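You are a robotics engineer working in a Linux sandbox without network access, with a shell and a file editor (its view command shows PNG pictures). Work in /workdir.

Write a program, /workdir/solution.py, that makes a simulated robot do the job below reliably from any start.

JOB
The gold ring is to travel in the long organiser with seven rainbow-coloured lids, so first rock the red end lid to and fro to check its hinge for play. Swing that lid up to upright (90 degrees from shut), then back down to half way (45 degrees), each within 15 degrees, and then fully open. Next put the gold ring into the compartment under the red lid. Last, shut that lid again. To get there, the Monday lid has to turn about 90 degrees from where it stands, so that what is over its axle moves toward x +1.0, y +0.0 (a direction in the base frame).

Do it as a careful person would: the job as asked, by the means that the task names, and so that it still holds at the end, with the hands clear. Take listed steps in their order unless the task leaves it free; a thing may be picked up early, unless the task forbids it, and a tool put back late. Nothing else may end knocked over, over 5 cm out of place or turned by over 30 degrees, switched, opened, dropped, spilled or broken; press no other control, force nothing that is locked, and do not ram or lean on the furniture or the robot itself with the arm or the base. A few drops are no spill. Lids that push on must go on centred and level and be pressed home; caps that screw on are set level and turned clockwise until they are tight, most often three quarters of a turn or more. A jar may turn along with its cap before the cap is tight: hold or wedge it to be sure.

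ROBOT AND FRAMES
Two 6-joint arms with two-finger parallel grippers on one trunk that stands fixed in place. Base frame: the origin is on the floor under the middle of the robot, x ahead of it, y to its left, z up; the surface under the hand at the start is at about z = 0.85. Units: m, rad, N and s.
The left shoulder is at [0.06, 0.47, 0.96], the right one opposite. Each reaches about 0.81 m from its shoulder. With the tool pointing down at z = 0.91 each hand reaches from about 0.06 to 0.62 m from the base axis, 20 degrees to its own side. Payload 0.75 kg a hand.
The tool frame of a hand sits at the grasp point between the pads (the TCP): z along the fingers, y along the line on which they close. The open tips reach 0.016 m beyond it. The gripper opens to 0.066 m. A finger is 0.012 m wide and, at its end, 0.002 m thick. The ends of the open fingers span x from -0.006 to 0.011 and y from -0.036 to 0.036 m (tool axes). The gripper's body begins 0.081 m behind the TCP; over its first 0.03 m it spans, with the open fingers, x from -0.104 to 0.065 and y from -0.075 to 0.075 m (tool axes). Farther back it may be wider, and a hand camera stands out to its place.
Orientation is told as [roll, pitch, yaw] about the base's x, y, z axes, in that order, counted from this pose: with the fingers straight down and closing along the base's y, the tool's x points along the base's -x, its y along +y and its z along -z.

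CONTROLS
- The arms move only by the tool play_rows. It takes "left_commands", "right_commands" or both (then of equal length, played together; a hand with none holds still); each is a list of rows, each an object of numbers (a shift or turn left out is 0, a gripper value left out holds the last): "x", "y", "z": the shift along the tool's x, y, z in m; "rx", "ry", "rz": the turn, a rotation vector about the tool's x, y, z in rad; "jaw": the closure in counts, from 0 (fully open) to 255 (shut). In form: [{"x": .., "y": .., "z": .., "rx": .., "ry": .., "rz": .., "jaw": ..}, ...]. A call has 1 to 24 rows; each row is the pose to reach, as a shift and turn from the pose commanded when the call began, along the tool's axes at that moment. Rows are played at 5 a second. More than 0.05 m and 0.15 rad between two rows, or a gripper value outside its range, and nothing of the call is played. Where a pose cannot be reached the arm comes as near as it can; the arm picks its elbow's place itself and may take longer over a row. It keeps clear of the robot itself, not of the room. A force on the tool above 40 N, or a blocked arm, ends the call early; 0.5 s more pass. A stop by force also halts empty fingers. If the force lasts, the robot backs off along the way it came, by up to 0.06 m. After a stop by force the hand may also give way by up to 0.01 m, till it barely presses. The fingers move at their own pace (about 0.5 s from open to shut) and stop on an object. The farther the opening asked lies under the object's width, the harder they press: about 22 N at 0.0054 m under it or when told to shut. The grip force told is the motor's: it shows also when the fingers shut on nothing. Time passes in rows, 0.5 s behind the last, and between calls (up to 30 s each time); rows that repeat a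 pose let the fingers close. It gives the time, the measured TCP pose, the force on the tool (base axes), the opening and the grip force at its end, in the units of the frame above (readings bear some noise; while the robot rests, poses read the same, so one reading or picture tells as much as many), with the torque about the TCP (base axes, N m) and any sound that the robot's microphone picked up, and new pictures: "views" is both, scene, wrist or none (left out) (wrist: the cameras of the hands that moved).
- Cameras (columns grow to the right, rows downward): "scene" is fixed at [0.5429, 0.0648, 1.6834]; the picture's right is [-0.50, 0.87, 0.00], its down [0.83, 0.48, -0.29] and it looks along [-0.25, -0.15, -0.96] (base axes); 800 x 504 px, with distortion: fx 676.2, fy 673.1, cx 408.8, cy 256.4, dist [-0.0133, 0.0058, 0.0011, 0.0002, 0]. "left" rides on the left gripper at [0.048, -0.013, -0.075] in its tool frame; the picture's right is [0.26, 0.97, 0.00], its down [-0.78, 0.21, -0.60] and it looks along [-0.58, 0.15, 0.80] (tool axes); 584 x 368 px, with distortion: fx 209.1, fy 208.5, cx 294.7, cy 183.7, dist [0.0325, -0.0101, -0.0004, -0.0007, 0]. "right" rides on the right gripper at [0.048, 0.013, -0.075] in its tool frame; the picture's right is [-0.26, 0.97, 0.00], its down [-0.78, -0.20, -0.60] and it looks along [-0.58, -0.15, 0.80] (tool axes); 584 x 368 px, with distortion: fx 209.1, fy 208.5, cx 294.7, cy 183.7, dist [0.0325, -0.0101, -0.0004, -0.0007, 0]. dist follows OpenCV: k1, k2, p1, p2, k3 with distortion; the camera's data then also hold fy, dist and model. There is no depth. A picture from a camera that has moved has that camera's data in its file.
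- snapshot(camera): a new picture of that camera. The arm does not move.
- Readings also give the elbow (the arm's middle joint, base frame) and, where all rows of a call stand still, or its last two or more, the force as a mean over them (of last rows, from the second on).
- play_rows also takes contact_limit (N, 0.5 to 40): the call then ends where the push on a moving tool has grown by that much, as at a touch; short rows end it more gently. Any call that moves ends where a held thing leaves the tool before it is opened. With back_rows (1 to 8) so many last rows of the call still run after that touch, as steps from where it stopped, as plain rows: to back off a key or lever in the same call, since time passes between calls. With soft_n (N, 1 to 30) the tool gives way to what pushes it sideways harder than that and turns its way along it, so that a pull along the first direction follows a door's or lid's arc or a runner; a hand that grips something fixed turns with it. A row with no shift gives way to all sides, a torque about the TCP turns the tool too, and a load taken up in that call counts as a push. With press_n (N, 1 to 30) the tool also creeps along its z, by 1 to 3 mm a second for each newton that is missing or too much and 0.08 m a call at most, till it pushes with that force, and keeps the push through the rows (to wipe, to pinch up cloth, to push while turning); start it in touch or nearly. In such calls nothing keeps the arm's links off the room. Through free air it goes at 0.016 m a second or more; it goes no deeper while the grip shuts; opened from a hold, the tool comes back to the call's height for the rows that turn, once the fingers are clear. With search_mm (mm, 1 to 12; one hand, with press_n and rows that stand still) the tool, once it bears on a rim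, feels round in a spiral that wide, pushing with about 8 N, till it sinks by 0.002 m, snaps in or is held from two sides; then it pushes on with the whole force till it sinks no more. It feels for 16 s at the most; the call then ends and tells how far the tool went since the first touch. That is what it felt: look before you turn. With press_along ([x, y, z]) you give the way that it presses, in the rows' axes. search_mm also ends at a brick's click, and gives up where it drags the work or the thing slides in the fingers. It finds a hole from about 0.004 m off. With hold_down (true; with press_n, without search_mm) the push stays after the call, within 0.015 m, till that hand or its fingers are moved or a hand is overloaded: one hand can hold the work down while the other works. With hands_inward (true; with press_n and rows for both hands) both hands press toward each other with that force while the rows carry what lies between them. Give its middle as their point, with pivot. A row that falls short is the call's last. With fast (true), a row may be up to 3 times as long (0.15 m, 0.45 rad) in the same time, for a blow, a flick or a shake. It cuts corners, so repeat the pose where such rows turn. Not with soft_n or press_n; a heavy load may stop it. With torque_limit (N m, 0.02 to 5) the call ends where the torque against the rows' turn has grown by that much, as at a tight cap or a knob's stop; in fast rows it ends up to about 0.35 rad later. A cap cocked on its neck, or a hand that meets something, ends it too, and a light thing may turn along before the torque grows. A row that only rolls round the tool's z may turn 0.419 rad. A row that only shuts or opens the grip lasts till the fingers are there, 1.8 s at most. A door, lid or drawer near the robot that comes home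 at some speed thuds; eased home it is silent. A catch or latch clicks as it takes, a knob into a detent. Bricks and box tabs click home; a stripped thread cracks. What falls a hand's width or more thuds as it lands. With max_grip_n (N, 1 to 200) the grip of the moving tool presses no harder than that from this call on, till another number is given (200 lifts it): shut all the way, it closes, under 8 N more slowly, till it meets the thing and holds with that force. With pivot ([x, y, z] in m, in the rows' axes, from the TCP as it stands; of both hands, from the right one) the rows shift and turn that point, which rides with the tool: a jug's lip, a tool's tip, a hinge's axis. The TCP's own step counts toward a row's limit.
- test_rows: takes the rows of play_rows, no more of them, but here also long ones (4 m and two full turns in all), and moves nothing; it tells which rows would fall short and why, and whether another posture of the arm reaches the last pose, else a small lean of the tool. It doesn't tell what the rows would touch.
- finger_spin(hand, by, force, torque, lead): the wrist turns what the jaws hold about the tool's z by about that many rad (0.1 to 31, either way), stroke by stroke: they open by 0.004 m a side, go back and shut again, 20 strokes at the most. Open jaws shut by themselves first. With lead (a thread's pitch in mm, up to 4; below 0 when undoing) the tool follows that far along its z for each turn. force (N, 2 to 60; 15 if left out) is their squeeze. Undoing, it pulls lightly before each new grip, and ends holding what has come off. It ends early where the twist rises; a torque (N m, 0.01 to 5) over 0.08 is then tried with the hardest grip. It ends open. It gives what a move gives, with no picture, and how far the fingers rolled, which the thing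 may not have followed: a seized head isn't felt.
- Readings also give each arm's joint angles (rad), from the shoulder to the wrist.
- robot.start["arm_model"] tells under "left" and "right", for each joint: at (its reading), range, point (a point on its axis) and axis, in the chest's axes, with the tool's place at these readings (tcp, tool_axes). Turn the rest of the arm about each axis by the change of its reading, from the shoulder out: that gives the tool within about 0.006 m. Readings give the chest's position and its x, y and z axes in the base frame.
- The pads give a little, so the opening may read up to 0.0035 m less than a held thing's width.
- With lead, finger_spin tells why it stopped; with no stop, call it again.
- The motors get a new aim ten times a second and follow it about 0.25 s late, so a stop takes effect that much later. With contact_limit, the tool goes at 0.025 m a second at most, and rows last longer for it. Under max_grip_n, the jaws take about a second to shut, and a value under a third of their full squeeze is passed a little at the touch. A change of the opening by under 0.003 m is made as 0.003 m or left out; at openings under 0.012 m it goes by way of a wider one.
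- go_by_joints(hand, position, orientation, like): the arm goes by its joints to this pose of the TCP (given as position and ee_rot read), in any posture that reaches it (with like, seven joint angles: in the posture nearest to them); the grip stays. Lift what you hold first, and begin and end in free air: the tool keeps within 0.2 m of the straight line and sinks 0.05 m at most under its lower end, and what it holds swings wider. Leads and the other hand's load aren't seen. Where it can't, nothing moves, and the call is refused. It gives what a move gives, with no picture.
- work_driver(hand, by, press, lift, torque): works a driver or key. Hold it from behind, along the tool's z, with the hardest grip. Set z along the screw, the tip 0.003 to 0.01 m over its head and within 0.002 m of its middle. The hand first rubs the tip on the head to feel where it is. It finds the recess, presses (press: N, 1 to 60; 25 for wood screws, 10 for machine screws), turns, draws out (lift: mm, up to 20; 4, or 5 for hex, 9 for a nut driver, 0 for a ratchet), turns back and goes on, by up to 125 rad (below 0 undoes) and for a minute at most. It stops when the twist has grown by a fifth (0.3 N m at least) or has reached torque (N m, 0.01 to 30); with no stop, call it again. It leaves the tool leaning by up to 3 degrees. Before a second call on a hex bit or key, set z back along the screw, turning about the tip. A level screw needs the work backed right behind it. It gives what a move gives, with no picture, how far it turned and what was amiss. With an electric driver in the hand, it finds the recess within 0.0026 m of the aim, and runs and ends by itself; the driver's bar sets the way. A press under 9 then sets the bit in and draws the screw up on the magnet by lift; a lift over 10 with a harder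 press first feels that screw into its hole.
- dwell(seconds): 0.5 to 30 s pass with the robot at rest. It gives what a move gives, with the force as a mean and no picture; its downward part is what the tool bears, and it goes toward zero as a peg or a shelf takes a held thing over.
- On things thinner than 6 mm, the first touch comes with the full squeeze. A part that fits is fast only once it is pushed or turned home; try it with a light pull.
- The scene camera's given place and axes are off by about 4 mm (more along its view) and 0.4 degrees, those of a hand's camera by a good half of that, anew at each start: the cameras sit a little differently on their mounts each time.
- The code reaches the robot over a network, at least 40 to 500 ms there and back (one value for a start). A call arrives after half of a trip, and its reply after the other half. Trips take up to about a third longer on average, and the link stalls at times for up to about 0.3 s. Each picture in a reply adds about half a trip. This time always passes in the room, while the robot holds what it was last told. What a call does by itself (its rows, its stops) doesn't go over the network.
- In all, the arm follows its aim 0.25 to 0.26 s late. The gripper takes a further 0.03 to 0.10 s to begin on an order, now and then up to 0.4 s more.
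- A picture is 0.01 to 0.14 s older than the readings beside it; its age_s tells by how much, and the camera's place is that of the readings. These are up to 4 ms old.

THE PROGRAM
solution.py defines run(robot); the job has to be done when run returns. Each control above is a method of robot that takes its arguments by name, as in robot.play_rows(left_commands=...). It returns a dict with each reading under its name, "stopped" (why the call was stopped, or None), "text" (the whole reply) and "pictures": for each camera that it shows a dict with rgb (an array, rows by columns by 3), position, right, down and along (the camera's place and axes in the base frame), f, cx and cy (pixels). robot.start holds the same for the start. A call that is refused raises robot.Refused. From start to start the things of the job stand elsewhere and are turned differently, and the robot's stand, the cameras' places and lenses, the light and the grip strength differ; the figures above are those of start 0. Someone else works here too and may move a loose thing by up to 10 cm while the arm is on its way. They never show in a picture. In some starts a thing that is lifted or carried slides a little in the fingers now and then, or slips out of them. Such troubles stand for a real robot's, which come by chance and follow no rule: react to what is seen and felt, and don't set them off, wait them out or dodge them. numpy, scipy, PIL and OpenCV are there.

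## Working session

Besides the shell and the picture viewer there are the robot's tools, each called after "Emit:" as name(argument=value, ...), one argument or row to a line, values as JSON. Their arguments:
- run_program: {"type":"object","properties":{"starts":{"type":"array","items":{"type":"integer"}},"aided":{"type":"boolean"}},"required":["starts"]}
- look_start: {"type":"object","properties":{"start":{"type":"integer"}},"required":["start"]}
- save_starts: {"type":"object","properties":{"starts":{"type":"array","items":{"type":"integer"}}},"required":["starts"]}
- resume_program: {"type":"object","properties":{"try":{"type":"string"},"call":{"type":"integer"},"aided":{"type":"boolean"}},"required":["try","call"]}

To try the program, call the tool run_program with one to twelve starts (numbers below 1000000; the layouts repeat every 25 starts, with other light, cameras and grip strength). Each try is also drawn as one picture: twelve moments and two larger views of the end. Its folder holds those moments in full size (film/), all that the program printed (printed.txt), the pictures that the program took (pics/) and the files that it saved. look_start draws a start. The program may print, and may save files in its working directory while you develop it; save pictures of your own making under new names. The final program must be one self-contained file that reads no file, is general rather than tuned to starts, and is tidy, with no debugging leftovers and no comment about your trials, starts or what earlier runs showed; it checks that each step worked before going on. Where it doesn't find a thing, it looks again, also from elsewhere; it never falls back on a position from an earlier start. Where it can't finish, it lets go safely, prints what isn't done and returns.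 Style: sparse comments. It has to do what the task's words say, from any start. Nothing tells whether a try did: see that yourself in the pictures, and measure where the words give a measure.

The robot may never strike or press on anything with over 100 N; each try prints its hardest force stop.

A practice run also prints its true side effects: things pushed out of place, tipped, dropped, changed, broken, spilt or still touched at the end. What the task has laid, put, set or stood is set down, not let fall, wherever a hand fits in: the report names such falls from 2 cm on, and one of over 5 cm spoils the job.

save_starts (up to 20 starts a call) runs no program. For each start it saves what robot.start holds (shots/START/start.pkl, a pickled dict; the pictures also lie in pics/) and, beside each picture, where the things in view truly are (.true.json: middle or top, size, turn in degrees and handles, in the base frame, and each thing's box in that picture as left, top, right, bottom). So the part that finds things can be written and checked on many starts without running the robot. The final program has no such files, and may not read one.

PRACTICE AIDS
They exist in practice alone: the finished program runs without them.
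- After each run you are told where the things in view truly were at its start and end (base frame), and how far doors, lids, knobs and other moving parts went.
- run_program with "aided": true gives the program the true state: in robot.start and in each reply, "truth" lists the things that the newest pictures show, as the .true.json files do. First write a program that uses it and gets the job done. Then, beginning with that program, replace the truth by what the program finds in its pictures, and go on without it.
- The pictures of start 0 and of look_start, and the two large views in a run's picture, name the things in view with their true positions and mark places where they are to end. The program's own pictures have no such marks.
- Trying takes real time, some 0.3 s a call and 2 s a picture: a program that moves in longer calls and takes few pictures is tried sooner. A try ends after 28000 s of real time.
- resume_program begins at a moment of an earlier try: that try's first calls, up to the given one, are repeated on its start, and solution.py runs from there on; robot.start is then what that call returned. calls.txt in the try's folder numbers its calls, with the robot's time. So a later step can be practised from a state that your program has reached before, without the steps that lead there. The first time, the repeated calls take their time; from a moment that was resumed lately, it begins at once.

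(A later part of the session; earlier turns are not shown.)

Emit:
run_program(
  starts=[116,122,138,142,200,201,202,203],
  aided=true,
)

```text
start 116: the program ran to its end; ended at 176 s after 113 calls; force stops 0; side effects: none; picture: runs/024_start116/film.png
truly, at the start (base frame, m): Monday lid middle [0.477, 0.014, 0.876], turned to -0.0 degrees (shut 0.0, open 120.0); gold ring middle [0.458, 0.077, 0.853], turned -62.0 degrees; Monday compartment top [0.48, 0.014, 0.853], turned -90.0 degrees; Friday lid middle [0.477, -0.125, 0.876], turned to -0.0 degrees (shut 0.0, open 120.0); Saturday lid middle [0.477, -0.159, 0.876], turned to -0.0 degrees (shut 0.0, open 120.0); Thursday lid middle [0.477, -0.09, 0.876], turned to -0.0 degrees (shut 0.0, open 120.0); Sunday lid middle [0.477, -0.194, 0.876], turned to -0.0 degrees (shut 0.0, open 120.0); Wednesday lid middle [0.477, -0.055, 0.876], turned to -0.0 degrees (shut 0.0, open 120.0); weekly pill organiser middle [0.48, -0.09, 0.862], turned -90.0 degrees; Tuesday lid middle [0.477, -0.021, 0.876], turned to -0.0 degrees (shut 0.0, open 120.0); travel bottle cap middle [0.61, 0.23, 0.968], turned -80.0 degrees; sponge middle [0.62, -0.31, 0.866]; mixing cup middle [0.6, 0.12, 0.885], turned -90.0 degrees; travel bottle middle [0.61, 0.23, 0.911], turned -80.0 degrees; vitamin caplet middle [0.693, -0.045, 0.857], turned -90.0 degrees; vitamin caplet middle [0.693, -0.02, 0.857], turned -90.0 degrees
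truly, at the end (base frame, m): Monday lid middle [0.475, 0.019, 0.876], turned to -0.0 degrees (shut 0.0, open 120.0); Monday compartment top [0.479, 0.019, 0.853], turned -89.0 degrees; Sunday lid middle [0.478, -0.188, 0.876], turned to -0.0 degrees (shut 0.0, open 120.0); Saturday lid middle [0.478, -0.154, 0.876], turned to -0.0 degrees (shut 0.0, open 120.0); Friday lid middle [0.477, -0.119, 0.876], turned to -0.0 degrees (shut 0.0, open 120.0); Thursday lid middle [0.477, -0.085, 0.876], turned to -0.0 degrees (shut 0.0, open 120.0); weekly pill organiser middle [0.48, -0.085, 0.862], turned -89.0 degrees; travel bottle cap middle [0.61, 0.23, 0.968], turned -80.0 degrees; Wednesday lid middle [0.476, -0.05, 0.876], turned to -0.0 degrees (shut 0.0, open 120.0); travel bottle middle [0.61, 0.23, 0.911], turned -80.0 degrees; Tuesday lid middle [0.476, -0.016, 0.876], turned to -0.0 degrees (shut 0.0, open 120.0); measuring jug middle [0.63, 0.38, 0.922], turned 110.0 degrees; sponge middle [0.62, -0.31, 0.866]; mixing cup middle [0.6, 0.12, 0.885], turned -90.0 degrees
truly, parts that move: Monday lid turns from 0 (shut) to 120 (open) degrees: -0 at the start, -0 to 120 on the way, -0 at the end; Friday lid turns from 0 (shut) to 120 (open) degrees: -0 at the start, -0 to -0 on the way, -0 at the end; Saturday lid turns from 0 (shut) to 120 (open) degrees: -0 at the start, -0 to -0 on the way, -0 at the end; Thursday lid turns from 0 (shut) to 120 (open) degrees: -0 at the start, -0 to -0 on the way, -0 at the end; Sunday lid turns from 0 (shut) to 120 (open) degrees: -0 at the start, -0 to -0 on the way, -0 at the end; Wednesday lid turns from 0 (shut) to 120 (open) degrees: -0 at the start, -0 to -0 on the way, -0 at the end; Tuesday lid turns from 0 (shut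) to 120 (open) degrees: -0 at the start, -0 to -0 on the way, -0 at the end; hand wash bottle pump slides from 0 (shut) to 12 (open) mm: -0 at the start, -0 to -0 on the way, -0 at the end
Done.

start 122: the program ran to its end; ended at 167 s after 109 calls; force stops 0; side effects: none; picture: runs/024_start122/film.png
truly, at the start (base frame, m): Monday lid middle [0.477, 0.014, 0.876], turned to -0.0 degrees (shut 0.0, open 120.0); gold ring middle [0.315, 0.027, 0.853], turned 115.0 degrees; Monday compartment top [0.48, 0.014, 0.853], turned -90.0 degrees; Friday lid middle [0.477, -0.125, 0.876], turned to -0.0 degrees (shut 0.0, open 120.0); Saturday lid middle [0.477, -0.159, 0.876], turned to -0.0 degrees (shut 0.0, open 120.0); Thursday lid middle [0.477, -0.09, 0.876], turned to -0.0 degrees (shut 0.0, open 120.0); Sunday lid middle [0.477, -0.194, 0.876], turned to -0.0 degrees (shut 0.0, open 120.0); Wednesday lid middle [0.477, -0.056, 0.876], turned to -0.0 degrees (shut 0.0, open 120.0); weekly pill organiser middle [0.48, -0.09, 0.862], turned -90.0 degrees; Tuesday lid middle [0.477, -0.021, 0.876], turned to -0.0 degrees (shut 0.0, open 120.0); travel bottle cap middle [0.61, 0.23, 0.968], turned -80.0 degrees; mixing cup middle [0.6, 0.12, 0.885], turned -90.0 degrees; travel bottle middle [0.61, 0.23, 0.911], turned -80.0 degrees; sponge middle [0.62, -0.31, 0.866]; hand wash bottle pump middle [0.715, 0.13, 1.009], slid to -0.0 (shut 0.0, open 0.012); measuring jug middle [0.63, 0.38, 0.922], turned 110.0 degrees
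truly, at the end (base frame, m): Monday lid middle [0.481, 0.017, 0.876], turned to -0.0 degrees (shut 0.0, open 120.0); Monday compartment top [0.485, 0.017, 0.853], turned -91.0 degrees; Sunday lid middle [0.478, -0.19, 0.876], turned to -0.0 degrees (shut 0.0, open 120.0); Saturday lid middle [0.479, -0.156, 0.876], turned to -0.0 degrees (shut 0.0, open 120.0); Friday lid middle [0.479, -0.121, 0.876], turned to -0.0 degrees (shut 0.0, open 120.0); Thursday lid middle [0.48, -0.087, 0.876], turned to -0.0 degrees (shut 0.0, open 120.0); weekly pill organiser middle [0.483, -0.087, 0.862], turned -91.0 degrees; travel bottle cap middle [0.61, 0.23, 0.968], turned -80.0 degrees; Wednesday lid middle [0.48, -0.052, 0.876], turned to -0.0 degrees (shut 0.0, open 120.0); travel bottle middle [0.61, 0.23, 0.911], turned -80.0 degrees; Tuesday lid middle [0.481, -0.017, 0.876], turned to -0.0 degrees (shut 0.0, open 120.0); measuring jug middle [0.63, 0.38, 0.922], turned 110.0 degrees; mixing cup middle [0.6, 0.12, 0.885], turned -90.0 degrees
truly, parts that move: Monday lid turns from 0 (shut) to 120 (open) degrees: -0 at the start, -0 to 120 on the way, -0 at the end; Friday lid turns from 0 (shut) to 120 (open) degrees: -0 at the start, -0 to -0 on the way, -0 at the end; Saturday lid turns from 0 (shut) to 120 (open) degrees: -0 at the start, -0 to -0 on the way, -0 at the end; Thursday lid turns from 0 (shut) to 120 (open) degrees: -0 at the start, -0 to -0 on the way, -0 at the end; Sunday lid turns from 0 (shut) to 120 (open) degrees: -0 at the start, -0 to -0 on the way, -0 at the end; Wednesday lid turns from 0 (shut) to 120 (open) degrees: -0 at the start, -0 to -0 on the way, -0 at the end; Tuesday lid turns from 0 (shut) to 120 (open) degrees: -0 at the start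, -0 to -0 on the way, -0 at the end; hand wash bottle pump slides from 0 (shut) to 12 (open) mm: -0 at the start, -0 to -0 on the way, -0 at the end
Done.

start 138: the program ran to its end; ended at 192 s after 119 calls; force stops 0; side effects: none; picture: runs/024_start138/film.png
truly, at the start (base frame, m): Monday lid middle [0.527, -0.036, 0.876], turned to -0.0 degrees (shut 0.0, open 120.0); gold ring middle [0.368, -0.011, 0.853], turned 109.0 degrees; Monday compartment top [0.53, -0.036, 0.853], turned -90.0 degrees; Thursday lid middle [0.527, -0.14, 0.876], turned to -0.0 degrees (shut 0.0, open 120.0); Friday lid middle [0.527, -0.175, 0.876], turned to -0.0 degrees (shut 0.0, open 120.0); Wednesday lid middle [0.527, -0.105, 0.876], turned to -0.0 degrees (shut 0.0, open 120.0); Saturday lid middle [0.527, -0.209, 0.876], turned to -0.0 degrees (shut 0.0, open 120.0); Tuesday lid middle [0.527, -0.071, 0.876], turned to -0.0 degrees (shut 0.0, open 120.0); weekly pill organiser middle [0.53, -0.14, 0.862], turned -90.0 degrees; Sunday lid middle [0.527, -0.244, 0.876], turned to -0.0 degrees (shut 0.0, open 120.0); travel bottle cap middle [0.66, 0.18, 0.968], turned -80.0 degrees; mixing cup middle [0.65, 0.07, 0.885], turned -90.0 degrees; travel bottle middle [0.66, 0.18, 0.911], turned -80.0 degrees
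truly, at the end (base frame, m): Monday lid middle [0.523, -0.03, 0.876], turned to -0.0 degrees (shut 0.0, open 120.0); Monday compartment top [0.527, -0.03, 0.853], turned -90.0 degrees; Sunday lid middle [0.524, -0.237, 0.876], turned to -0.0 degrees (shut 0.0, open 120.0); Saturday lid middle [0.524, -0.203, 0.876], turned to -0.0 degrees (shut 0.0, open 120.0); Friday lid middle [0.524, -0.168, 0.876], turned to -0.0 degrees (shut 0.0, open 120.0); Thursday lid middle [0.524, -0.133, 0.876], turned to -0.0 degrees (shut 0.0, open 120.0); weekly pill organiser middle [0.527, -0.133, 0.862], turned -90.0 degrees; Wednesday lid middle [0.523, -0.099, 0.876], turned to -0.0 degrees (shut 0.0, open 120.0); Tuesday lid middle [0.523, -0.064, 0.876], turned to -0.0 degrees (shut 0.0, open 120.0)
truly, parts that move: Monday lid turns from 0 (shut) to 120 (open) degrees: -0 at the start, -0 to 120 on the way, -0 at the end; Thursday lid turns from 0 (shut) to 120 (open) degrees: -0 at the start, -0 to -0 on the way, -0 at the end; Friday lid turns from 0 (shut) to 120 (open) degrees: -0 at the start, -0 to -0 on the way, -0 at the end; Wednesday lid turns from 0 (shut) to 120 (open) degrees: -0 at the start, -0 to -0 on the way, -0 at the end; Saturday lid turns from 0 (shut) to 120 (open) degrees: -0 at the start, -0 to -0 on the way, -0 at the end; Tuesday lid turns from 0 (shut) to 120 (open) degrees: -0 at the start, -0 to -0 on the way, -0 at the end; Sunday lid turns from 0 (shut) to 120 (open) degrees: -0 at the start, -0 to -0 on the way, -0 at the end
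Done.

start 142: the program ran to its end; ended at 184 s after 124 calls; force stops 0; side effects: none; picture: runs/024_start142/film.png
truly, at the start (base frame, m): Monday lid middle [0.527, 0.014, 0.876], turned to -0.0 degrees (shut 0.0, open 120.0); gold ring middle [0.523, 0.136, 0.853], turned -21.0 degrees; Monday compartment top [0.53, 0.014, 0.853], turned -90.0 degrees; Thursday lid middle [0.527, -0.09, 0.876], turned to -0.0 degrees (shut 0.0, open 120.0); Friday lid middle [0.527, -0.125, 0.876], turned to -0.0 degrees (shut 0.0, open 120.0); Wednesday lid middle [0.527, -0.056, 0.876], turned to -0.0 degrees (shut 0.0, open 120.0); Saturday lid middle [0.527, -0.159, 0.876], turned to -0.0 degrees (shut 0.0, open 120.0); Tuesday lid middle [0.527, -0.021, 0.876], turned to -0.0 degrees (shut 0.0, open 120.0); weekly pill organiser middle [0.53, -0.09, 0.862], turned -90.0 degrees; Sunday lid middle [0.527, -0.194, 0.876], turned to -0.0 degrees (shut 0.0, open 120.0); travel bottle cap middle [0.66, 0.23, 0.968], turned -80.0 degrees; travel bottle middle [0.66, 0.23, 0.911], turned -80.0 degrees; mixing cup middle [0.65, 0.12, 0.885], turned -90.0 degrees
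truly, at the end (base frame, m): Monday lid middle [0.527, 0.016, 0.876], turned to -0.0 degrees (shut 0.0, open 120.0); Monday compartment top [0.53, 0.016, 0.853], turned -90.0 degrees; Sunday lid middle [0.528, -0.191, 0.876], turned to -0.0 degrees (shut 0.0, open 120.0); Saturday lid middle [0.528, -0.157, 0.876], turned to -0.0 degrees (shut 0.0, open 120.0); Friday lid middle [0.528, -0.122, 0.876], turned to -0.0 degrees (shut 0.0, open 120.0); Thursday lid middle [0.528, -0.088, 0.876], turned to -0.0 degrees (shut 0.0, open 120.0); weekly pill organiser middle [0.531, -0.088, 0.862], turned -90.0 degrees; Wednesday lid middle [0.527, -0.053, 0.876], turned to -0.0 degrees (shut 0.0, open 120.0); travel bottle cap middle [0.66, 0.23, 0.968], turned -80.0 degrees; Tuesday lid middle [0.527, -0.019, 0.876], turned to -0.0 degrees (shut 0.0, open 120.0); travel bottle middle [0.66, 0.23, 0.911], turned -80.0 degrees
truly, parts that move: Monday lid turns from 0 (shut) to 120 (open) degrees: -0 at the start, -0 to 120 on the way, -0 at the end; Thursday lid turns from 0 (shut) to 120 (open) degrees: -0 at the start, -0 to -0 on the way, -0 at the end; Friday lid turns from 0 (shut) to 120 (open) degrees: -0 at the start, -0 to -0 on the way, -0 at the end; Wednesday lid turns from 0 (shut) to 120 (open) degrees: -0 at the start, -0 to -0 on the way, -0 at the end; Saturday lid turns from 0 (shut) to 120 (open) degrees: -0 at the start, -0 to -0 on the way, -0 at the end; Tuesday lid turns from 0 (shut) to 120 (open) degrees: -0 at the start, -0 to -0 on the way, -0 at the end; Sunday lid turns from 0 (shut) to 120 (open) degrees: -0 at the start, -0 to -0 on the way, -0 at the end; hand wash bottle pump slides from 0 (shut) to 12 (open) mm: -0 at the start, -0 to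 -0 on the way, -0 at the end
Setback while putting the ring in: the ring is not where it was.
Done.

start 200: the program ran to its end; ended at 175 s after 116 calls; force stops 0; side effects: none; picture: runs/024_start200/film.png
truly, at the start (base frame, m): Monday lid middle [0.477, -0.036, 0.876], turned to -0.0 degrees (shut 0.0, open 120.0); gold ring middle [0.465, 0.117, 0.853], turned 36.0 degrees; Monday compartment top [0.48, -0.036, 0.853], turned -90.0 degrees; Wednesday lid middle [0.477, -0.106, 0.876], turned to -0.0 degrees (shut 0.0, open 120.0); Thursday lid middle [0.477, -0.14, 0.876], turned to -0.0 degrees (shut 0.0, open 120.0); travel bottle cap middle [0.61, 0.18, 0.968], turned -80.0 degrees; Tuesday lid middle [0.477, -0.071, 0.876], turned to -0.0 degrees (shut 0.0, open 120.0); Friday lid middle [0.477, -0.175, 0.876], turned to -0.0 degrees (shut 0.0, open 120.0); Saturday lid middle [0.477, -0.209, 0.876], turned to -0.0 degrees (shut 0.0, open 120.0); weekly pill organiser middle [0.48, -0.14, 0.862], turned -90.0 degrees; Sunday lid middle [0.477, -0.244, 0.876], turned to -0.0 degrees (shut 0.0, open 120.0); travel bottle middle [0.61, 0.18, 0.911], turned -80.0 degrees; mixing cup middle [0.6, 0.07, 0.885], turned -90.0 degrees; measuring jug middle [0.63, 0.33, 0.922], turned 110.0 degrees; hand wash bottle pump middle [0.715, 0.08, 1.009], slid to -0.0 (shut 0.0, open 0.012); lavender oil bottle cap middle [0.73, 0.18, 0.963], turned -90.0 degrees
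truly, at the end (base frame, m): Monday lid middle [0.475, -0.037, 0.876], turned to -0.0 degrees (shut 0.0, open 120.0); Monday compartment top [0.478, -0.037, 0.853], turned -89.0 degrees; Sunday lid middle [0.478, -0.244, 0.876], turned to -0.0 degrees (shut 0.0, open 120.0); Saturday lid middle [0.478, -0.21, 0.876], turned to -0.0 degrees (shut 0.0, open 120.0); Friday lid middle [0.477, -0.175, 0.876], turned to -0.0 degrees (shut 0.0, open 120.0); Thursday lid middle [0.477, -0.14, 0.876], turned to -0.0 degrees (shut 0.0, open 120.0); weekly pill organiser middle [0.48, -0.14, 0.862], turned -89.0 degrees; Wednesday lid middle [0.476, -0.106, 0.876], turned to -0.0 degrees (shut 0.0, open 120.0); Tuesday lid middle [0.476, -0.071, 0.876], turned to -0.0 degrees (shut 0.0, open 120.0); travel bottle cap middle [0.61, 0.18, 0.968], turned -80.0 degrees; measuring jug middle [0.63, 0.33, 0.922], turned 110.0 degrees; travel bottle middle [0.61, 0.18, 0.911], turned -80.0 degrees; sponge middle [0.62, -0.36, 0.866]
truly, parts that move: Monday lid turns from 0 (shut) to 120 (open) degrees: -0 at the start, -0 to 120 on the way, -0 at the end; Wednesday lid turns from 0 (shut) to 120 (open) degrees: -0 at the start, -0 to -0 on the way, -0 at the end; Thursday lid turns from 0 (shut) to 120 (open) degrees: -0 at the start, -0 to -0 on the way, -0 at the end; Tuesday lid turns from 0 (shut) to 120 (open) degrees: -0 at the start, -0 to -0 on the way, -0 at the end; Friday lid turns from 0 (shut) to 120 (open) degrees: -0 at the start, -0 to -0 on the way, -0 at the end; Saturday lid turns from 0 (shut) to 120 (open) degrees: -0 at the start, -0 to -0 on the way, -0 at the end; Sunday lid turns from 0 (shut) to 120 (open) degrees: -0 at the start, -0 to -0 on the way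, -0 at the end; hand wash bottle pump slides from 0 (shut) to 12 (open) mm: -0 at the start, -0 to -0 on the way, -0 at the end
Done.

start 201: the program ran to its end; ended at 190 s after 124 calls; force stops 0; side effects: none; picture: runs/024_start201/film.png
truly, at the start (base frame, m): Monday lid middle [0.477, -0.036, 0.876], turned to -0.0 degrees (shut 0.0, open 120.0); gold ring middle [0.454, 0.111, 0.853], turned 168.0 degrees; Monday compartment top [0.48, -0.036, 0.853], turned -90.0 degrees; Thursday lid middle [0.477, -0.14, 0.876], turned to -0.0 degrees (shut 0.0, open 120.0); Wednesday lid middle [0.477, -0.106, 0.876], turned to -0.0 degrees (shut 0.0, open 120.0); Friday lid middle [0.477, -0.175, 0.876], turned to -0.0 degrees (shut 0.0, open 120.0); Tuesday lid middle [0.477, -0.071, 0.876], turned to -0.0 degrees (shut 0.0, open 120.0); Saturday lid middle [0.477, -0.209, 0.876], turned to -0.0 degrees (shut 0.0, open 120.0); weekly pill organiser middle [0.48, -0.14, 0.862], turned -90.0 degrees; Sunday lid middle [0.477, -0.244, 0.876], turned to -0.0 degrees (shut 0.0, open 120.0); travel bottle cap middle [0.61, 0.18, 0.968], turned -80.0 degrees; travel bottle middle [0.61, 0.18, 0.911], turned -80.0 degrees; mixing cup middle [0.6, 0.07, 0.885], turned -90.0 degrees; measuring jug middle [0.63, 0.33, 0.922], turned 110.0 degrees; hand wash bottle pump middle [0.715, 0.08, 1.009], slid to -0.0 (shut 0.0, open 0.012); sponge middle [0.62, -0.36, 0.866]
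truly, at the end (base frame, m): Monday lid middle [0.483, -0.043, 0.876], turned to -0.0 degrees (shut 0.0, open 120.0); Monday compartment top [0.486, -0.043, 0.853], turned -91.0 degrees; Sunday lid middle [0.481, -0.251, 0.876], turned to -0.0 degrees (shut 0.0, open 120.0); Saturday lid middle [0.481, -0.216, 0.876], turned to -0.0 degrees (shut 0.0, open 120.0); Friday lid middle [0.482, -0.182, 0.876], turned to -0.0 degrees (shut 0.0, open 120.0); Thursday lid middle [0.482, -0.147, 0.876], turned to -0.0 degrees (shut 0.0, open 120.0); weekly pill organiser middle [0.485, -0.147, 0.862], turned -91.0 degrees; Wednesday lid middle [0.482, -0.113, 0.876], turned to -0.0 degrees (shut 0.0, open 120.0); Tuesday lid middle [0.483, -0.078, 0.876], turned to -0.0 degrees (shut 0.0, open 120.0); travel bottle cap middle [0.61, 0.18, 0.968], turned -80.0 degrees; travel bottle middle [0.61, 0.18, 0.911], turned -80.0 degrees; measuring jug middle [0.63, 0.33, 0.922], turned 110.0 degrees; sponge middle [0.62, -0.36, 0.866]
truly, parts that move: Monday lid turns from 0 (shut) to 120 (open) degrees: -0 at the start, -0 to 120 on the way, -0 at the end; Thursday lid turns from 0 (shut) to 120 (open) degrees: -0 at the start, -0 to -0 on the way, -0 at the end; Wednesday lid turns from 0 (shut) to 120 (open) degrees: -0 at the start, -0 to -0 on the way, -0 at the end; Friday lid turns from 0 (shut) to 120 (open) degrees: -0 at the start, -0 to -0 on the way, -0 at the end; Tuesday lid turns from 0 (shut) to 120 (open) degrees: -0 at the start, -0 to -0 on the way, -0 at the end; Saturday lid turns from 0 (shut) to 120 (open) degrees: -0 at the start, -0 to -0 on the way, -0 at the end; Sunday lid turns from 0 (shut) to 120 (open) degrees: -0 at the start, -0 to -0 on the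 way, -0 at the end; hand wash bottle pump slides from 0 (shut) to 12 (open) mm: -0 at the start, -0 to -0 on the way, -0 at the end
Done.

start 202: the program ran to its end; ended at 177 s after 126 calls; force stops 0; side effects: none; picture: runs/024_start202/film.png
truly, at the start (base frame, m): Monday lid middle [0.527, -0.036, 0.876], turned to -0.0 degrees (shut 0.0, open 120.0); gold ring middle [0.426, 0.054, 0.853], turned -67.0 degrees; Monday compartment top [0.53, -0.036, 0.853], turned -90.0 degrees; Friday lid middle [0.527, -0.175, 0.876], turned to -0.0 degrees (shut 0.0, open 120.0); Thursday lid middle [0.527, -0.14, 0.876], turned to -0.0 degrees (shut 0.0, open 120.0); Saturday lid middle [0.527, -0.209, 0.876], turned to -0.0 degrees (shut 0.0, open 120.0); Wednesday lid middle [0.527, -0.105, 0.876], turned to -0.0 degrees (shut 0.0, open 120.0); Sunday lid middle [0.527, -0.244, 0.876], turned to -0.0 degrees (shut 0.0, open 120.0); Tuesday lid middle [0.527, -0.071, 0.876], turned to -0.0 degrees (shut 0.0, open 120.0); weekly pill organiser middle [0.53, -0.14, 0.862], turned -90.0 degrees; travel bottle cap middle [0.66, 0.18, 0.968], turned -80.0 degrees; mixing cup middle [0.65, 0.07, 0.885], turned -90.0 degrees; travel bottle middle [0.66, 0.18, 0.911], turned -80.0 degrees
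truly, at the end (base frame, m): Monday lid middle [0.519, -0.027, 0.876], turned to -0.0 degrees (shut 0.0, open 120.0); Monday compartment top [0.522, -0.027, 0.853], turned -90.0 degrees; Sunday lid middle [0.521, -0.235, 0.876], turned to -0.0 degrees (shut 0.0, open 120.0); Saturday lid middle [0.52, -0.2, 0.876], turned to -0.0 degrees (shut 0.0, open 120.0); Friday lid middle [0.52, -0.166, 0.876], turned to -0.0 degrees (shut 0.0, open 120.0); Thursday lid middle [0.52, -0.131, 0.876], turned to -0.0 degrees (shut 0.0, open 120.0); weekly pill organiser middle [0.523, -0.131, 0.862], turned -90.0 degrees; Wednesday lid middle [0.519, -0.096, 0.876], turned to -0.0 degrees (shut 0.0, open 120.0); Tuesday lid middle [0.519, -0.062, 0.876], turned to -0.0 degrees (shut 0.0, open 120.0)
truly, parts that move: Monday lid turns from 0 (shut) to 120 (open) degrees: -0 at the start, -0 to 120 on the way, -0 at the end; Friday lid turns from 0 (shut) to 120 (open) degrees: -0 at the start, -0 to -0 on the way, -0 at the end; Thursday lid turns from 0 (shut) to 120 (open) degrees: -0 at the start, -0 to -0 on the way, -0 at the end; Saturday lid turns from 0 (shut) to 120 (open) degrees: -0 at the start, -0 to -0 on the way, -0 at the end; Wednesday lid turns from 0 (shut) to 120 (open) degrees: -0 at the start, -0 to -0 on the way, -0 at the end; Sunday lid turns from 0 (shut) to 120 (open) degrees: -0 at the start, -0 to -0 on the way, -0 at the end; Tuesday lid turns from 0 (shut) to 120 (open) degrees: -0 at the start, -0 to -0 on the way, -0 at the end
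Done.

start 203: the program ran to its end; ended at 195 s after 110 calls; force stops 0; side effects: none; picture: runs/024_start203/film.png
truly, at the start (base frame, m): Monday lid middle [0.527, -0.036, 0.876], turned to -0.0 degrees (shut 0.0, open 120.0); gold ring middle [0.348, -0.086, 0.853], turned 65.0 degrees; Monday compartment top [0.53, -0.036, 0.853], turned -90.0 degrees; Saturday lid middle [0.527, -0.209, 0.876], turned to -0.0 degrees (shut 0.0, open 120.0); Sunday lid middle [0.527, -0.244, 0.876], turned to -0.0 degrees (shut 0.0, open 120.0); Friday lid middle [0.527, -0.175, 0.876], turned to -0.0 degrees (shut 0.0, open 120.0); Thursday lid middle [0.527, -0.14, 0.876], turned to -0.0 degrees (shut 0.0, open 120.0); Wednesday lid middle [0.527, -0.105, 0.876], turned to -0.0 degrees (shut 0.0, open 120.0); weekly pill organiser middle [0.53, -0.14, 0.862], turned -90.0 degrees; Tuesday lid middle [0.527, -0.071, 0.876], turned to -0.0 degrees (shut 0.0, open 120.0); travel bottle cap middle [0.66, 0.18, 0.968], turned -80.0 degrees; travel bottle middle [0.66, 0.18, 0.911], turned -80.0 degrees; mixing cup middle [0.65, 0.07, 0.885], turned -90.0 degrees; sponge middle [0.67, -0.36, 0.866]; measuring jug middle [0.68, 0.33, 0.922], turned 110.0 degrees; hand wash bottle pump middle [0.765, 0.08, 1.009], slid to -0.0 (shut 0.0, open 0.012)
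truly, at the end (base frame, m): Monday lid middle [0.532, -0.03, 0.876], turned to -0.0 degrees (shut 0.0, open 120.0); Monday compartment top [0.535, -0.03, 0.853], turned -92.0 degrees; Sunday lid middle [0.527, -0.238, 0.876], turned to -0.0 degrees (shut 0.0, open 120.0); Saturday lid middle [0.527, -0.203, 0.876], turned to -0.0 degrees (shut 0.0, open 120.0); Friday lid middle [0.528, -0.169, 0.876], turned to -0.0 degrees (shut 0.0, open 120.0); Thursday lid middle [0.529, -0.134, 0.876], turned to -0.0 degrees (shut 0.0, open 120.0); weekly pill organiser middle [0.533, -0.134, 0.862], turned -92.0 degrees; Wednesday lid middle [0.53, -0.099, 0.876], turned to -0.0 degrees (shut 0.0, open 120.0); Tuesday lid middle [0.531, -0.065, 0.876], turned to -0.0 degrees (shut 0.0, open 120.0); travel bottle cap middle [0.66, 0.18, 0.968], turned -80.0 degrees
truly, parts that move: Monday lid turns from 0 (shut) to 120 (open) degrees: -0 at the start, -0 to 120 on the way, -0 at the end; Saturday lid turns from 0 (shut) to 120 (open) degrees: -0 at the start, -0 to -0 on the way, -0 at the end; Sunday lid turns from 0 (shut) to 120 (open) degrees: -0 at the start, -0 to -0 on the way, -0 at the end; Friday lid turns from 0 (shut) to 120 (open) degrees: -0 at the start, -0 to -0 on the way, -0 at the end; Thursday lid turns from 0 (shut) to 120 (open) degrees: -0 at the start, -0 to -0 on the way, -0 at the end; Wednesday lid turns from 0 (shut) to 120 (open) degrees: -0 at the start, -0 to -0 on the way, -0 at the end; Tuesday lid turns from 0 (shut) to 120 (open) degrees: -0 at the start, -0 to -0 on the way, -0 at the end; hand wash bottle pump slides from 0 (shut) to 12 (open) mm: -0 at the start, -0 to -0 on the way, -0 at the end
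Done.
```

```bash
cd /workdir; ls; ls dev; wc -l dev/p_*.py; cat dev/build.sh; cat dev/p_head.py dev/p_job.py
```

```text
__pycache__
dev
pics
runs
shots
solution.py
start0
alog.py
ba.py
base.py
build.sh
drift.py
e1.py
e2.py
e3.py
e4.py
e5.py
e6.py
e7.py
e8.py
e9.py
fing.py
geo.py
ik1.py
ik2.py
ik3.py
ik4.py
ik5.py
ik6.py
ik7.py
l1.py
l2.py
l3.py
lay.py
lay2.py
lg.sh
mont.py
old_hand_021.py
old_job_021.py
p_arm.py
p_hand.py
p_head.py
p_job.py
p_ring.py
p_vision.py
p_vision_old.py
put.py
r0.py
r1.py
rep.sh
sm.py
t1.py
t2.py
t3.py
tips.py
util.py
vis.py
w1.py
w2.py
w3.py
wells.pkl
x_base.py
x_base_old.py
x_debug.py
   34 dev/p_arm.py
  125 dev/p_hand.py
   70 dev/p_head.py
  385 dev/p_job.py
   74 dev/p_ring.py
  290 dev/p_vision.py
  262 dev/p_vision_old.py
 1240 total
#!/bin/bash
cd /workdir/dev; cat p_head.py p_vision.py > ../solution.py; for f in p_ring.py p_arm.py p_hand.py p_job.py "$@"; do python3 - "$f" <<'P'
import sys
a=open('/workdir/solution.py').read().rstrip('\n'); b=open(sys.argv[1]).read().strip('\n')
open('/workdir/solution.py','w').write(a+'\n\n\n'+b+'\n')
P
done; python3 -m py_compile ../solution.py
"""Rock the red lid of the pill organiser, put the gold ring under it and shut it."""
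import itertools

import cv2
import numpy as np
from scipy.optimize import least_squares
from scipy.spatial.transform import Rotation

COUNTER_Z = 0.85
DOWN = np.diag([-1.0, 1.0, -1.0])
X, Y, Z = np.eye(3)
TIP_X, TIP_Z = 0.0037, 0.016
TIP = np.array([TIP_X, 0, TIP_Z])
FULL_OPENING = 0.066

# Box frame: origin mid-hinge of the red lid, x away from the lids' tabs, y toward the red end.
BOX_HEIGHT, BOX_DEPTH = 0.024, 0.045
LID_LENGTH, LID_WIDTH, LID_THICK, LID_PITCH = 0.052, 0.0325, 0.003, 0.03467
EDGE_BIAS = 0.4
RING_RADIUS, RING_HEIGHT, RING_OPENING, RING_SETBACK = 0.011, 0.006, 0.038, 0.004
LID_HUES = np.array([1.0, 24.0, 47.0, 125.0, 174.0, 222.0, 270.0])
LID_HUE_SPAN = np.array([13.0, 11.0, 13.0, 28.0, 20.0, 20.0, 24.0])
LID_MIN_SAT = np.array([0.42, 0.48, 0.48, 0.25, 0.3, 0.33, 0.25])


class Setback(Exception):
    """A step went wrong in a way that a fresh attempt may mend."""


def turn(axis, degrees):
    return Rotation.from_rotvec(np.radians(degrees) * np.asarray(axis, float)).as_matrix()


def aim(heading, lean, roll):
    """Tool axes with the fingers leaning toward a heading; roll 0 puts the camera on the low side."""
    return turn(Z, heading) @ turn(Y, -lean) @ turn(Z, roll) @ DOWN


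def rotvec(matrix):
    return Rotation.from_matrix(matrix).as_rotvec()


def unit(v):
    return v / np.linalg.norm(v, axis=-1, keepdims=True)


class Pose:
    def __init__(self, p=(0, 0, 0), R=np.eye(3)):
        self.p, self.R = np.array(p, float), np.array(R, float)

    def __mul__(self, other):
        return Pose(self(other.p), self.R @ other.R)

    def __call__(self, points):
        return np.asarray(points, float) @ self.R.T + self.p

    def inv(self):
        return Pose(-self.p @ self.R, self.R.T)

    def moved(self, shift, spin=(0, 0, 0)):
        return Pose(self.p + shift, Rotation.from_rotvec(spin).as_matrix() @ self.R)


def between(a, b, shift, spin):
    """Evenly spaced poses from after a up to b."""
    way, twist = b.p - a.p, rotvec(b.R @ a.R.T)
    count = max(1, int(np.ceil(max(np.linalg.norm(way) / shift, np.linalg.norm(twist) / spin))))
    return [a.moved(way * i / count, twist * i / count) for i in range(1, count + 1)]


FIRST_LOOK, NEXT_LOOK = (0.012, 0.006, 4.0, 4.0), (0.005, 0.0015, 0.8, 2.0)
WELL = np.array([-BOX_DEPTH / 2, 0, 0])
FREE_SPOT = np.array([-0.11, 0.03, -BOX_HEIGHT])
FULLY_OPEN, CARRY_HEIGHT = 120, 0.037
HOOK_AXES, HOOK_POST = aim(-75, 65, 90), np.array([-0.075, 0.02, 0.035])
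NAIL = np.array([-0.0012, FULL_OPENING / 2, TIP_Z])
SWING_AXES, SWING_POST = aim(57, 52, -90), np.array([-0.03, -0.055, 0.045])


class Job:
    def __init__(self, robot):
        self.robot = robot
        self.left, self.right = Hand(robot, 'left'), Hand(robot, 'right')
        self.left.other, self.right.other = self.right, self.left
        self.box, self.angle, self.lid_seen = None, 0.0, False
        self.taken = None

    def at(self, point, axes, part=TIP):
        """The tool's pose that puts a part of it at a point of the box frame."""
        return self.box * Pose(np.asarray(point) - axes @ part, axes)

    def withdraw(self):
        """Sets the ring down if it is in the fingers, and takes both hands away."""
        if self.taken:
            (hand, pose), self.taken = self.taken, None
            if self.holds_ring(hand):
                self.carry(hand, pose.moved(CARRY_HEIGHT * Z))
                hand.lower(pose.moved(-0.003 * Z))
                hand.grip(2 * RING_RADIUS + 0.008)
                hand.move(pose.moved(CARRY_HEIGHT * Z), step=0.008)
        self.left.park()
        self.right.park()

    def views(self):
        """Pictures of the counter with their cameras' poses: from the fixed camera, then from each hand."""
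        self.withdraw()
        view = View(self.robot.snapshot(camera='scene')['pictures']['scene'])
        yield view, view.pose
        for (ahead, lean), hand in itertools.product(((0.4, 20), (0.32, 0), (0.47, 20)), (self.right, self.left)):
            hand.grip(FULL_OPENING)
            hand.move(Pose([ahead, 0.1 * hand.side, COUNTER_Z + 0.17], aim(-25 * hand.side, lean, 0)), step=0.03)
            view = hand.view()
            hand.park()
            yield view, view.read * hand.fix * hand.mount

    def survey(self):
        for view, eye in self.views():
            self.box = find_box(view, eye)
            if self.box is not None:
                return
        raise Setback('the organiser was not found')

    def look(self, hand, doubt=NEXT_LOOK):
        """Corrects the places of the box and the tool and the lid's angle; tells whether that worked."""
        view = hand.view()
        found = locate_tool(view, self.box.inv() * view.read * hand.fix, hand.mount, doubt)
        if found is None:
            return False
        tool, angle = found
        if doubt is NEXT_LOOK:
            slew = rotvec((view.read * hand.fix).R @ (self.box * tool).R.T)[2]
            self.box = self.box.moved(0, slew * Z)
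        self.box = self.box.moved((view.read.p - (self.box * tool).p) * [1, 1, 0])
        hand.fix = view.read.inv() * self.box * tool
        self.lid_seen = angle is not None
        self.angle = angle if self.lid_seen else self.angle
        return True

    def watch(self, hand, point, axes, part=TIP, doubt=FIRST_LOOK, lid=True):
        """Goes to a point from which the box shows and measures the lid, shifting the view if need be."""
        for spot in np.add(point, [(0, 0, 0), (-0.015, -0.015, 0.015), (0, -0.01, 0.04)]):
            for _ in range(2):
                hand.move(self.at(spot, axes, part))
                found = self.look(hand, doubt)
                if not found or np.linalg.norm(hand.pose(part) - self.box(spot)) < 0.012:
                    break
            if found and (self.lid_seen or not lid):
                return
            doubt = FIRST_LOOK
        raise Setback(f'the {hand.name} camera did not show the organiser')

    def press(self, hand, point, axes, force):
        """Presses on a lid with shut fingers, until the force is reached or a catch clicks."""
        hand.grip(0)
        hand.settle(self.at(point + 0.009 * Z, axes), 0.002)
        goal = self.at(point - 0.002 * Z, axes)
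        hand.move(goal, step=0.005)
        for _ in range(18):
            if 'click' in hand.reply['text'] or hand.force[2] > force:
                break
            hand.bear_down(goal(TIP))

    def unlatch(self):
        """The right hand holds the box down while a left fingertip lifts the red lid's tab."""
        holder, hook = self.right, self.left
        axes, spot = aim(90, 35, -90), np.array([-0.04, -2 * LID_PITCH, LID_THICK])
        self.watch(holder, spot + 0.05 * Z, axes)
        if self.angle > 38:
            return
        self.press(holder, spot, axes, 25)
        hook.grip(FULL_OPENING)
        self.watch(hook, HOOK_POST + 0.02 * Z, HOOK_AXES, NAIL)
        for _ in range(4):
            self.lift_tab(hook)
            self.watch(hook, HOOK_POST, HOOK_AXES, NAIL, NEXT_LOOK)
            if self.angle > 38:
                break
        holder.move(holder.pose.moved(0.05 * Z), step=0.01)
        hook.park()
        if self.angle < 38:
            raise Setback('the red lid did not come open')

    def lift_tab(self, hand):
        def nail(x, z):
            return self.at([x, 0.002, z], HOOK_AXES, NAIL)

        hand.settle(nail(-0.064, 0.004), 0.002)
        self.look(hand)
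        hand.settle(nail(-0.058, -0.011))
        hand.move(nail(-0.0455, -0.011), step=0.003)
        for _ in range(30):
            hand.shove(0.005, 3 * X)
            height = self.box.inv()(hand.pose(NAIL))[2]
            if height > 0.004:
                break
        else:
            raise Setback('the tab did not give')
        if height < 0.018:
            hand.move(nail(-0.04, 0.013), nail(-0.027, 0.024), step=0.004)

    def touch(self, angle, side, gap=0.0):
        """The pose at which the shut fingers meet the lid's underside (side 1) or top (side -1) at an angle."""
        lid = turn(Y, angle)
        spot = np.array([-0.034, -0.005, 0])
        points = (finger_points(0) - TIP) @ SWING_AXES.T @ lid + spot
        heights = points[(points[:, 0] > -LID_LENGTH) & (np.abs(points[:, 1]) < LID_WIDTH / 2), 2]
        spot[2] = -heights.max() - gap if side > 0 else LID_THICK - heights.min() + gap
        return self.at(lid @ spot, SWING_AXES)

    def swing(self, side, target, within):
        """The right fingers come in from the side and nudge the lid up (side 1) or down (side -1) to an angle."""
        hand = self.right
        for _ in range(3):
            if side * (target - self.angle) < within:
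                break
            aside = -0.028 * self.box.R[:, 1]
            start, end = self.touch(self.angle, side, 0.007), self.touch(target, side, 0.007)
            hand.settle(start.moved(aside), 0.003)
            hand.settle(start, 0.003)
            hand.move(*[self.touch(angle, side) for angle in np.linspace(self.angle, target, 7)], step=0.004)
            hand.move(end, end.moved(aside), step=0.008)
            self.watch(hand, SWING_POST, SWING_AXES, doubt=NEXT_LOOK)
        if abs(self.angle - target) > within + 4:
            raise Setback(f'the red lid stands at {self.angle:.0f} degrees, not {target}')

    def view_hinge(self):
        self.left.park()
        self.right.grip(0)
        self.watch(self.right, SWING_POST, SWING_AXES)

    def begin_swing(self):
        if self.angle < 38:
            self.unlatch()
        self.view_hinge()
        if self.angle < 33:
            raise Setback('the red lid is too far down')

    def rock(self):
        if self.angle > 98:
            self.draw_down(55)
        self.begin_swing()
        self.swing(1, 88, 6)
        self.swing(-1, 45, 7)

    def open_fully(self):
        self.begin_swing()
        self.swing(1, FULLY_OPEN, 4)

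    def clearance(self, poses, opening, angle):
        """The gripper's least distances from the box and its lid, and from the room for other things behind it."""
        points = np.vstack([(self.box.inv() * pose)(gripper_points(opening)) for pose in poses])
        box = distance(points, [-LID_LENGTH, -6.5 * LID_PITCH, -1], [0, 0.0185, LID_THICK])
        lid = distance(points @ turn(Y, angle), LID_CORNERS[0], LID_CORNERS[-1])
        return min(box, lid), distance(points, [0.055, -1, -1], [1, 1, 0.06])

    def level_axes(self, hand, heading, lean):
        """Level jaws, with the camera on the side from which it sees the row of lids."""
        return aim(-hand.side * heading, lean, 180 if hand is self.left else 0)

    def across(self, hand, point, leans):
        """The steepest axes with the jaws across the box that reach a point well: (ease, lean, axes)."""
        options = []
        for lean in leans:
            axes = self.level_axes(hand, min(85, 100 - 0.7 * lean), lean)
            options.append((min(hand.bend(self.at(point, axes)), 1.15) - 0.004 * lean, lean, axes))
        return max(options, key=lambda option: option[0])

    def post(self, hand):
        return WELL + ([-0.015, 0.025, 0.02] if hand is self.left else [-0.05, -0.06, 0.02])

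    def best_grasp(self, ring, angle, margins, options):
        """The best of (hand, axes for taking the ring, axes and point for setting it down), or None."""
        best, most = None, -np.inf
        for hand, take, put, point in options:
            pose = Pose(ring - take @ TIP - RING_HEIGHT / 2 * Z, take)
            room, behind = self.clearance([pose.moved(rise * Z) for rise in (0, 0.02, 0.04)], RING_OPENING, angle)
            ease = hand.bend(pose, self.at(point, put)) if room > margins[0] and behind > margins[1] else 0
            score = (min(ease, 1.15) + 30 * min(room, 0.015) + 8 * min(behind, 0.01)
                     - 0.2 * np.arccos(-take[2, 2]) + 0.05 * np.abs(take[:, 1] @ put[:, 1]))
            if ease > 0.78 and score > most:
                best, most = (hand, take, put), score
        return best

    def plan_stowing(self, ring, margin):
        """One hand takes the ring and puts it in, tilting it by 20 degrees at most."""
        options = []
        for hand in (self.left, self.right):
            _, lean, put = self.across(hand, WELL, (15, 25, 35, 40))
            options += [(hand, self.level_axes(hand, heading, lean - less), put, WELL)
                        for heading in range(0, 121, 15) for less in (0, 10, 20) if lean > less]
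        return self.best_grasp(ring, FULLY_OPEN, (margin, 0), options)

    def shift_ring(self, ring):
        """Moves the ring to the free counter in front of the box."""
        options = [(hand, axes, axes, FREE_SPOT) for hand in (self.left, self.right) for lean in (10, 25, 40)
                   for heading in range(-15, 136, 15) for axes in [aim(-hand.side * heading, lean, 0)]]
        plan = self.best_grasp(ring, self.angle, (0.004 if self.angle > 70 else 0, -1), options)
        if plan:
            hand, axes, _ = plan
            self.take_ring(hand, ring, axes)
            self.taken = hand, self.taken[1].moved((self.box(FREE_SPOT) - ring) * [1, 1, 0])
            self.withdraw()
        elif self.angle > 70:
            self.draw_down(55)
        else:
            raise Setback('the ring lies out of reach')

    def make_room(self):
        """Moves the ring away first if the open lid would be in the way of taking it."""
        ring = self.spot_ring()
        if not self.plan_stowing(ring, 0.011):
            self.shift_ring(ring)

    def spot_ring(self):
        """The ring's place on the counter, or None if it lies in the open compartment."""
        best, most, placed = None, 0.07, False
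        for view, eye in self.views():
            box = find_box(view, eye)
            if box is not None:
                self.box, placed = self.box if placed else box, True
                if self.angle > 100 and gold_in_compartment(view, box.inv() * eye):
                    return None
            ring, strength = find_ring(view, eye)
            if strength > most:
                best, most = ring, strength
            if most > 0.115:
                break
        if best is None:
            raise Setback('the ring was not found')
        return best

    def holds_ring(self, hand):
        return 0.015 < hand.opening < 0.024

    def take_ring(self, hand, ring, axes):
        """Takes the ring by its outside; gives its centre in the tool frame."""
        sole = min((finger_points(0) - TIP) @ axes[2])
        grasp = TIP + axes.T @ ((sole + RING_HEIGHT / 2) * Z - RING_SETBACK * (axes[:, 2] * [1, 1, 0]))

        def over(height):
            return Pose(ring - axes @ grasp + height * Z, axes)

        hand.move(over(0.11), over(0.06), step=0.03)
        hand.grip(RING_OPENING)
        for height, doubt in ((0.03, 0.012), (0.012, 0.005), (0, 0.004)):
            view = hand.view()
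            ring = sight_ring(view, view.read * hand.fix * hand.mount, ring, np.array([doubt, doubt, doubt / 2]))
            if ring is None:
                raise Setback('the ring is not where it was')
            if height:
                hand.settle(over(height), 0.002)
        hand.lower(over(-0.004))
        self.taken = hand, hand.pose
        hand.grip(0)
        hand.move(hand.pose.moved(CARRY_HEIGHT * Z), step=0.008)
        self.check_grip(hand)
        return grasp

    def check_grip(self, hand):
        if not self.holds_ring(hand):
            raise Setback('the ring is not in the fingers')

    def carry(self, hand, goal):
        """Moves the ring as low as the box and its lid allow."""
        for rise in (0, 0.012, 0.025, 0.04, 0.055):
            path = between(hand.pose.moved(rise * Z), goal.moved(rise * Z), 0.008, 0.2)
            if self.clearance(path, 2 * RING_RADIUS, self.angle)[0] > 0.007:
                break
        hand.move(hand.pose.moved(rise * Z), path[-1], goal)

    def put_ring(self, hand, grasp, axes):
        self.carry(hand, self.at(self.post(hand), axes, grasp))
        self.watch(hand, self.post(hand), axes, grasp, lid=False)
        self.check_grip(hand)
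        if self.angle < 100:
            raise Setback('the red lid is no longer open')
        hand.move(self.at(WELL + [-0.03, 0, 0.016], axes, grasp), self.at(WELL + 0.014 * Z, axes, grasp))
        self.look(hand)
        hand.settle(self.at(WELL + 0.011 * Z, axes, grasp), 0.002)
        self.check_grip(hand)
        hand.move(self.at(WELL - 0.007 * Z, axes, grasp), step=0.004)
        hand.grip(2 * RING_RADIUS + 0.003)
        # Open jaws would wedge between the walls and lift the box.
        hand.grip(0.01)
        if self.holds_ring(hand):
            raise Setback('the ring stayed in the fingers')
        self.taken = None
        hand.move(self.at(WELL + 0.025 * Z, axes, grasp), step=0.006)

    def stow_ring(self):
        for _ in range(6):
            ring = self.spot_ring()
            if ring is None:
                return
            plan = self.plan_stowing(ring, 0.005)
            if not plan:
                self.shift_ring(ring)
            elif self.angle < 100:
                self.open_fully()
            else:
                hand, take, put = plan
                self.put_ring(hand, self.take_ring(hand, ring, take), put)
        raise Setback('the ring is not in the compartment')

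    def draw_down(self, target):
        """The far pad of the open jaws draws the lid down to about an angle; gives the hand that did it."""
        behind = np.array([0.004, 0, 0.05])
        ease, hand, axes = max(((ease + 0.1 * (hand is self.left), hand, axes) for hand in (self.left, self.right)
                                for ease, _, axes in [self.across(hand, behind, (25, 35, 45, 50))]), key=lambda o: o[0])
        hand.other.park()
        hand.grip(FULL_OPENING)
        self.watch(hand, self.post(hand) + 0.035 * Z, axes, lid=False)
        if self.angle > target + 14:
            pad = np.array([TIP_X, FULL_OPENING / 2 * np.sign(axes[0, 1]), TIP_Z])
            arc = [turn(Y, angle) @ [-0.036, 0, 0.005] + max(0, -0.016 * np.cos(np.radians(angle))) * X
                   for angle in np.linspace(self.angle, target, 12)]
            start = arc[0] + 0.01 * X
            hand.move(self.at([start[0], 0, 0.062], axes, pad), self.at(start + 0.003 * Z, axes, pad), step=0.01)
            hand.move(*[self.at(point, axes, pad) for point in arc], step=0.005)
            hand.move(hand.pose.moved(0.03 * Z))
            self.watch(hand, self.post(hand) + 0.025 * Z, axes, doubt=NEXT_LOOK)
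            if self.angle > target + 24:
                raise Setback('the red lid did not come down')
        return hand

    def shut(self):
        hand = self.draw_down(6)
        spot = np.array([-0.04, 0, LID_THICK])
        self.press(hand, spot, self.across(hand, spot, (15, 25, 35))[2], 34)
        hand.move(hand.pose.moved(0.03 * Z), step=0.008)
        self.view_hinge()
        if self.angle > 2.5:
            raise Setback('the red lid is not home')


def run(robot):
    job = Job(robot)
    steps = {'making room for the lid': job.make_room, 'rocking the red lid': job.rock,
             'opening it fully': job.open_fully, 'putting the ring in': job.stow_ring, 'shutting the lid': job.shut}
    job.left.view()
    job.right.view()
    for name, step in list(steps.items()):
        for attempt in range(5):
            try:
                if attempt or job.box is None:
                    job.survey()
                step()
                del steps[name]
                break
            except (Setback, robot.Refused) as trouble:
                print(f'Setback while {name}: {trouble}.')
        else:
            break
    job.withdraw()
    print('Not done: ' + ', '.join(steps) + '.' if steps else 'Done.')
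```

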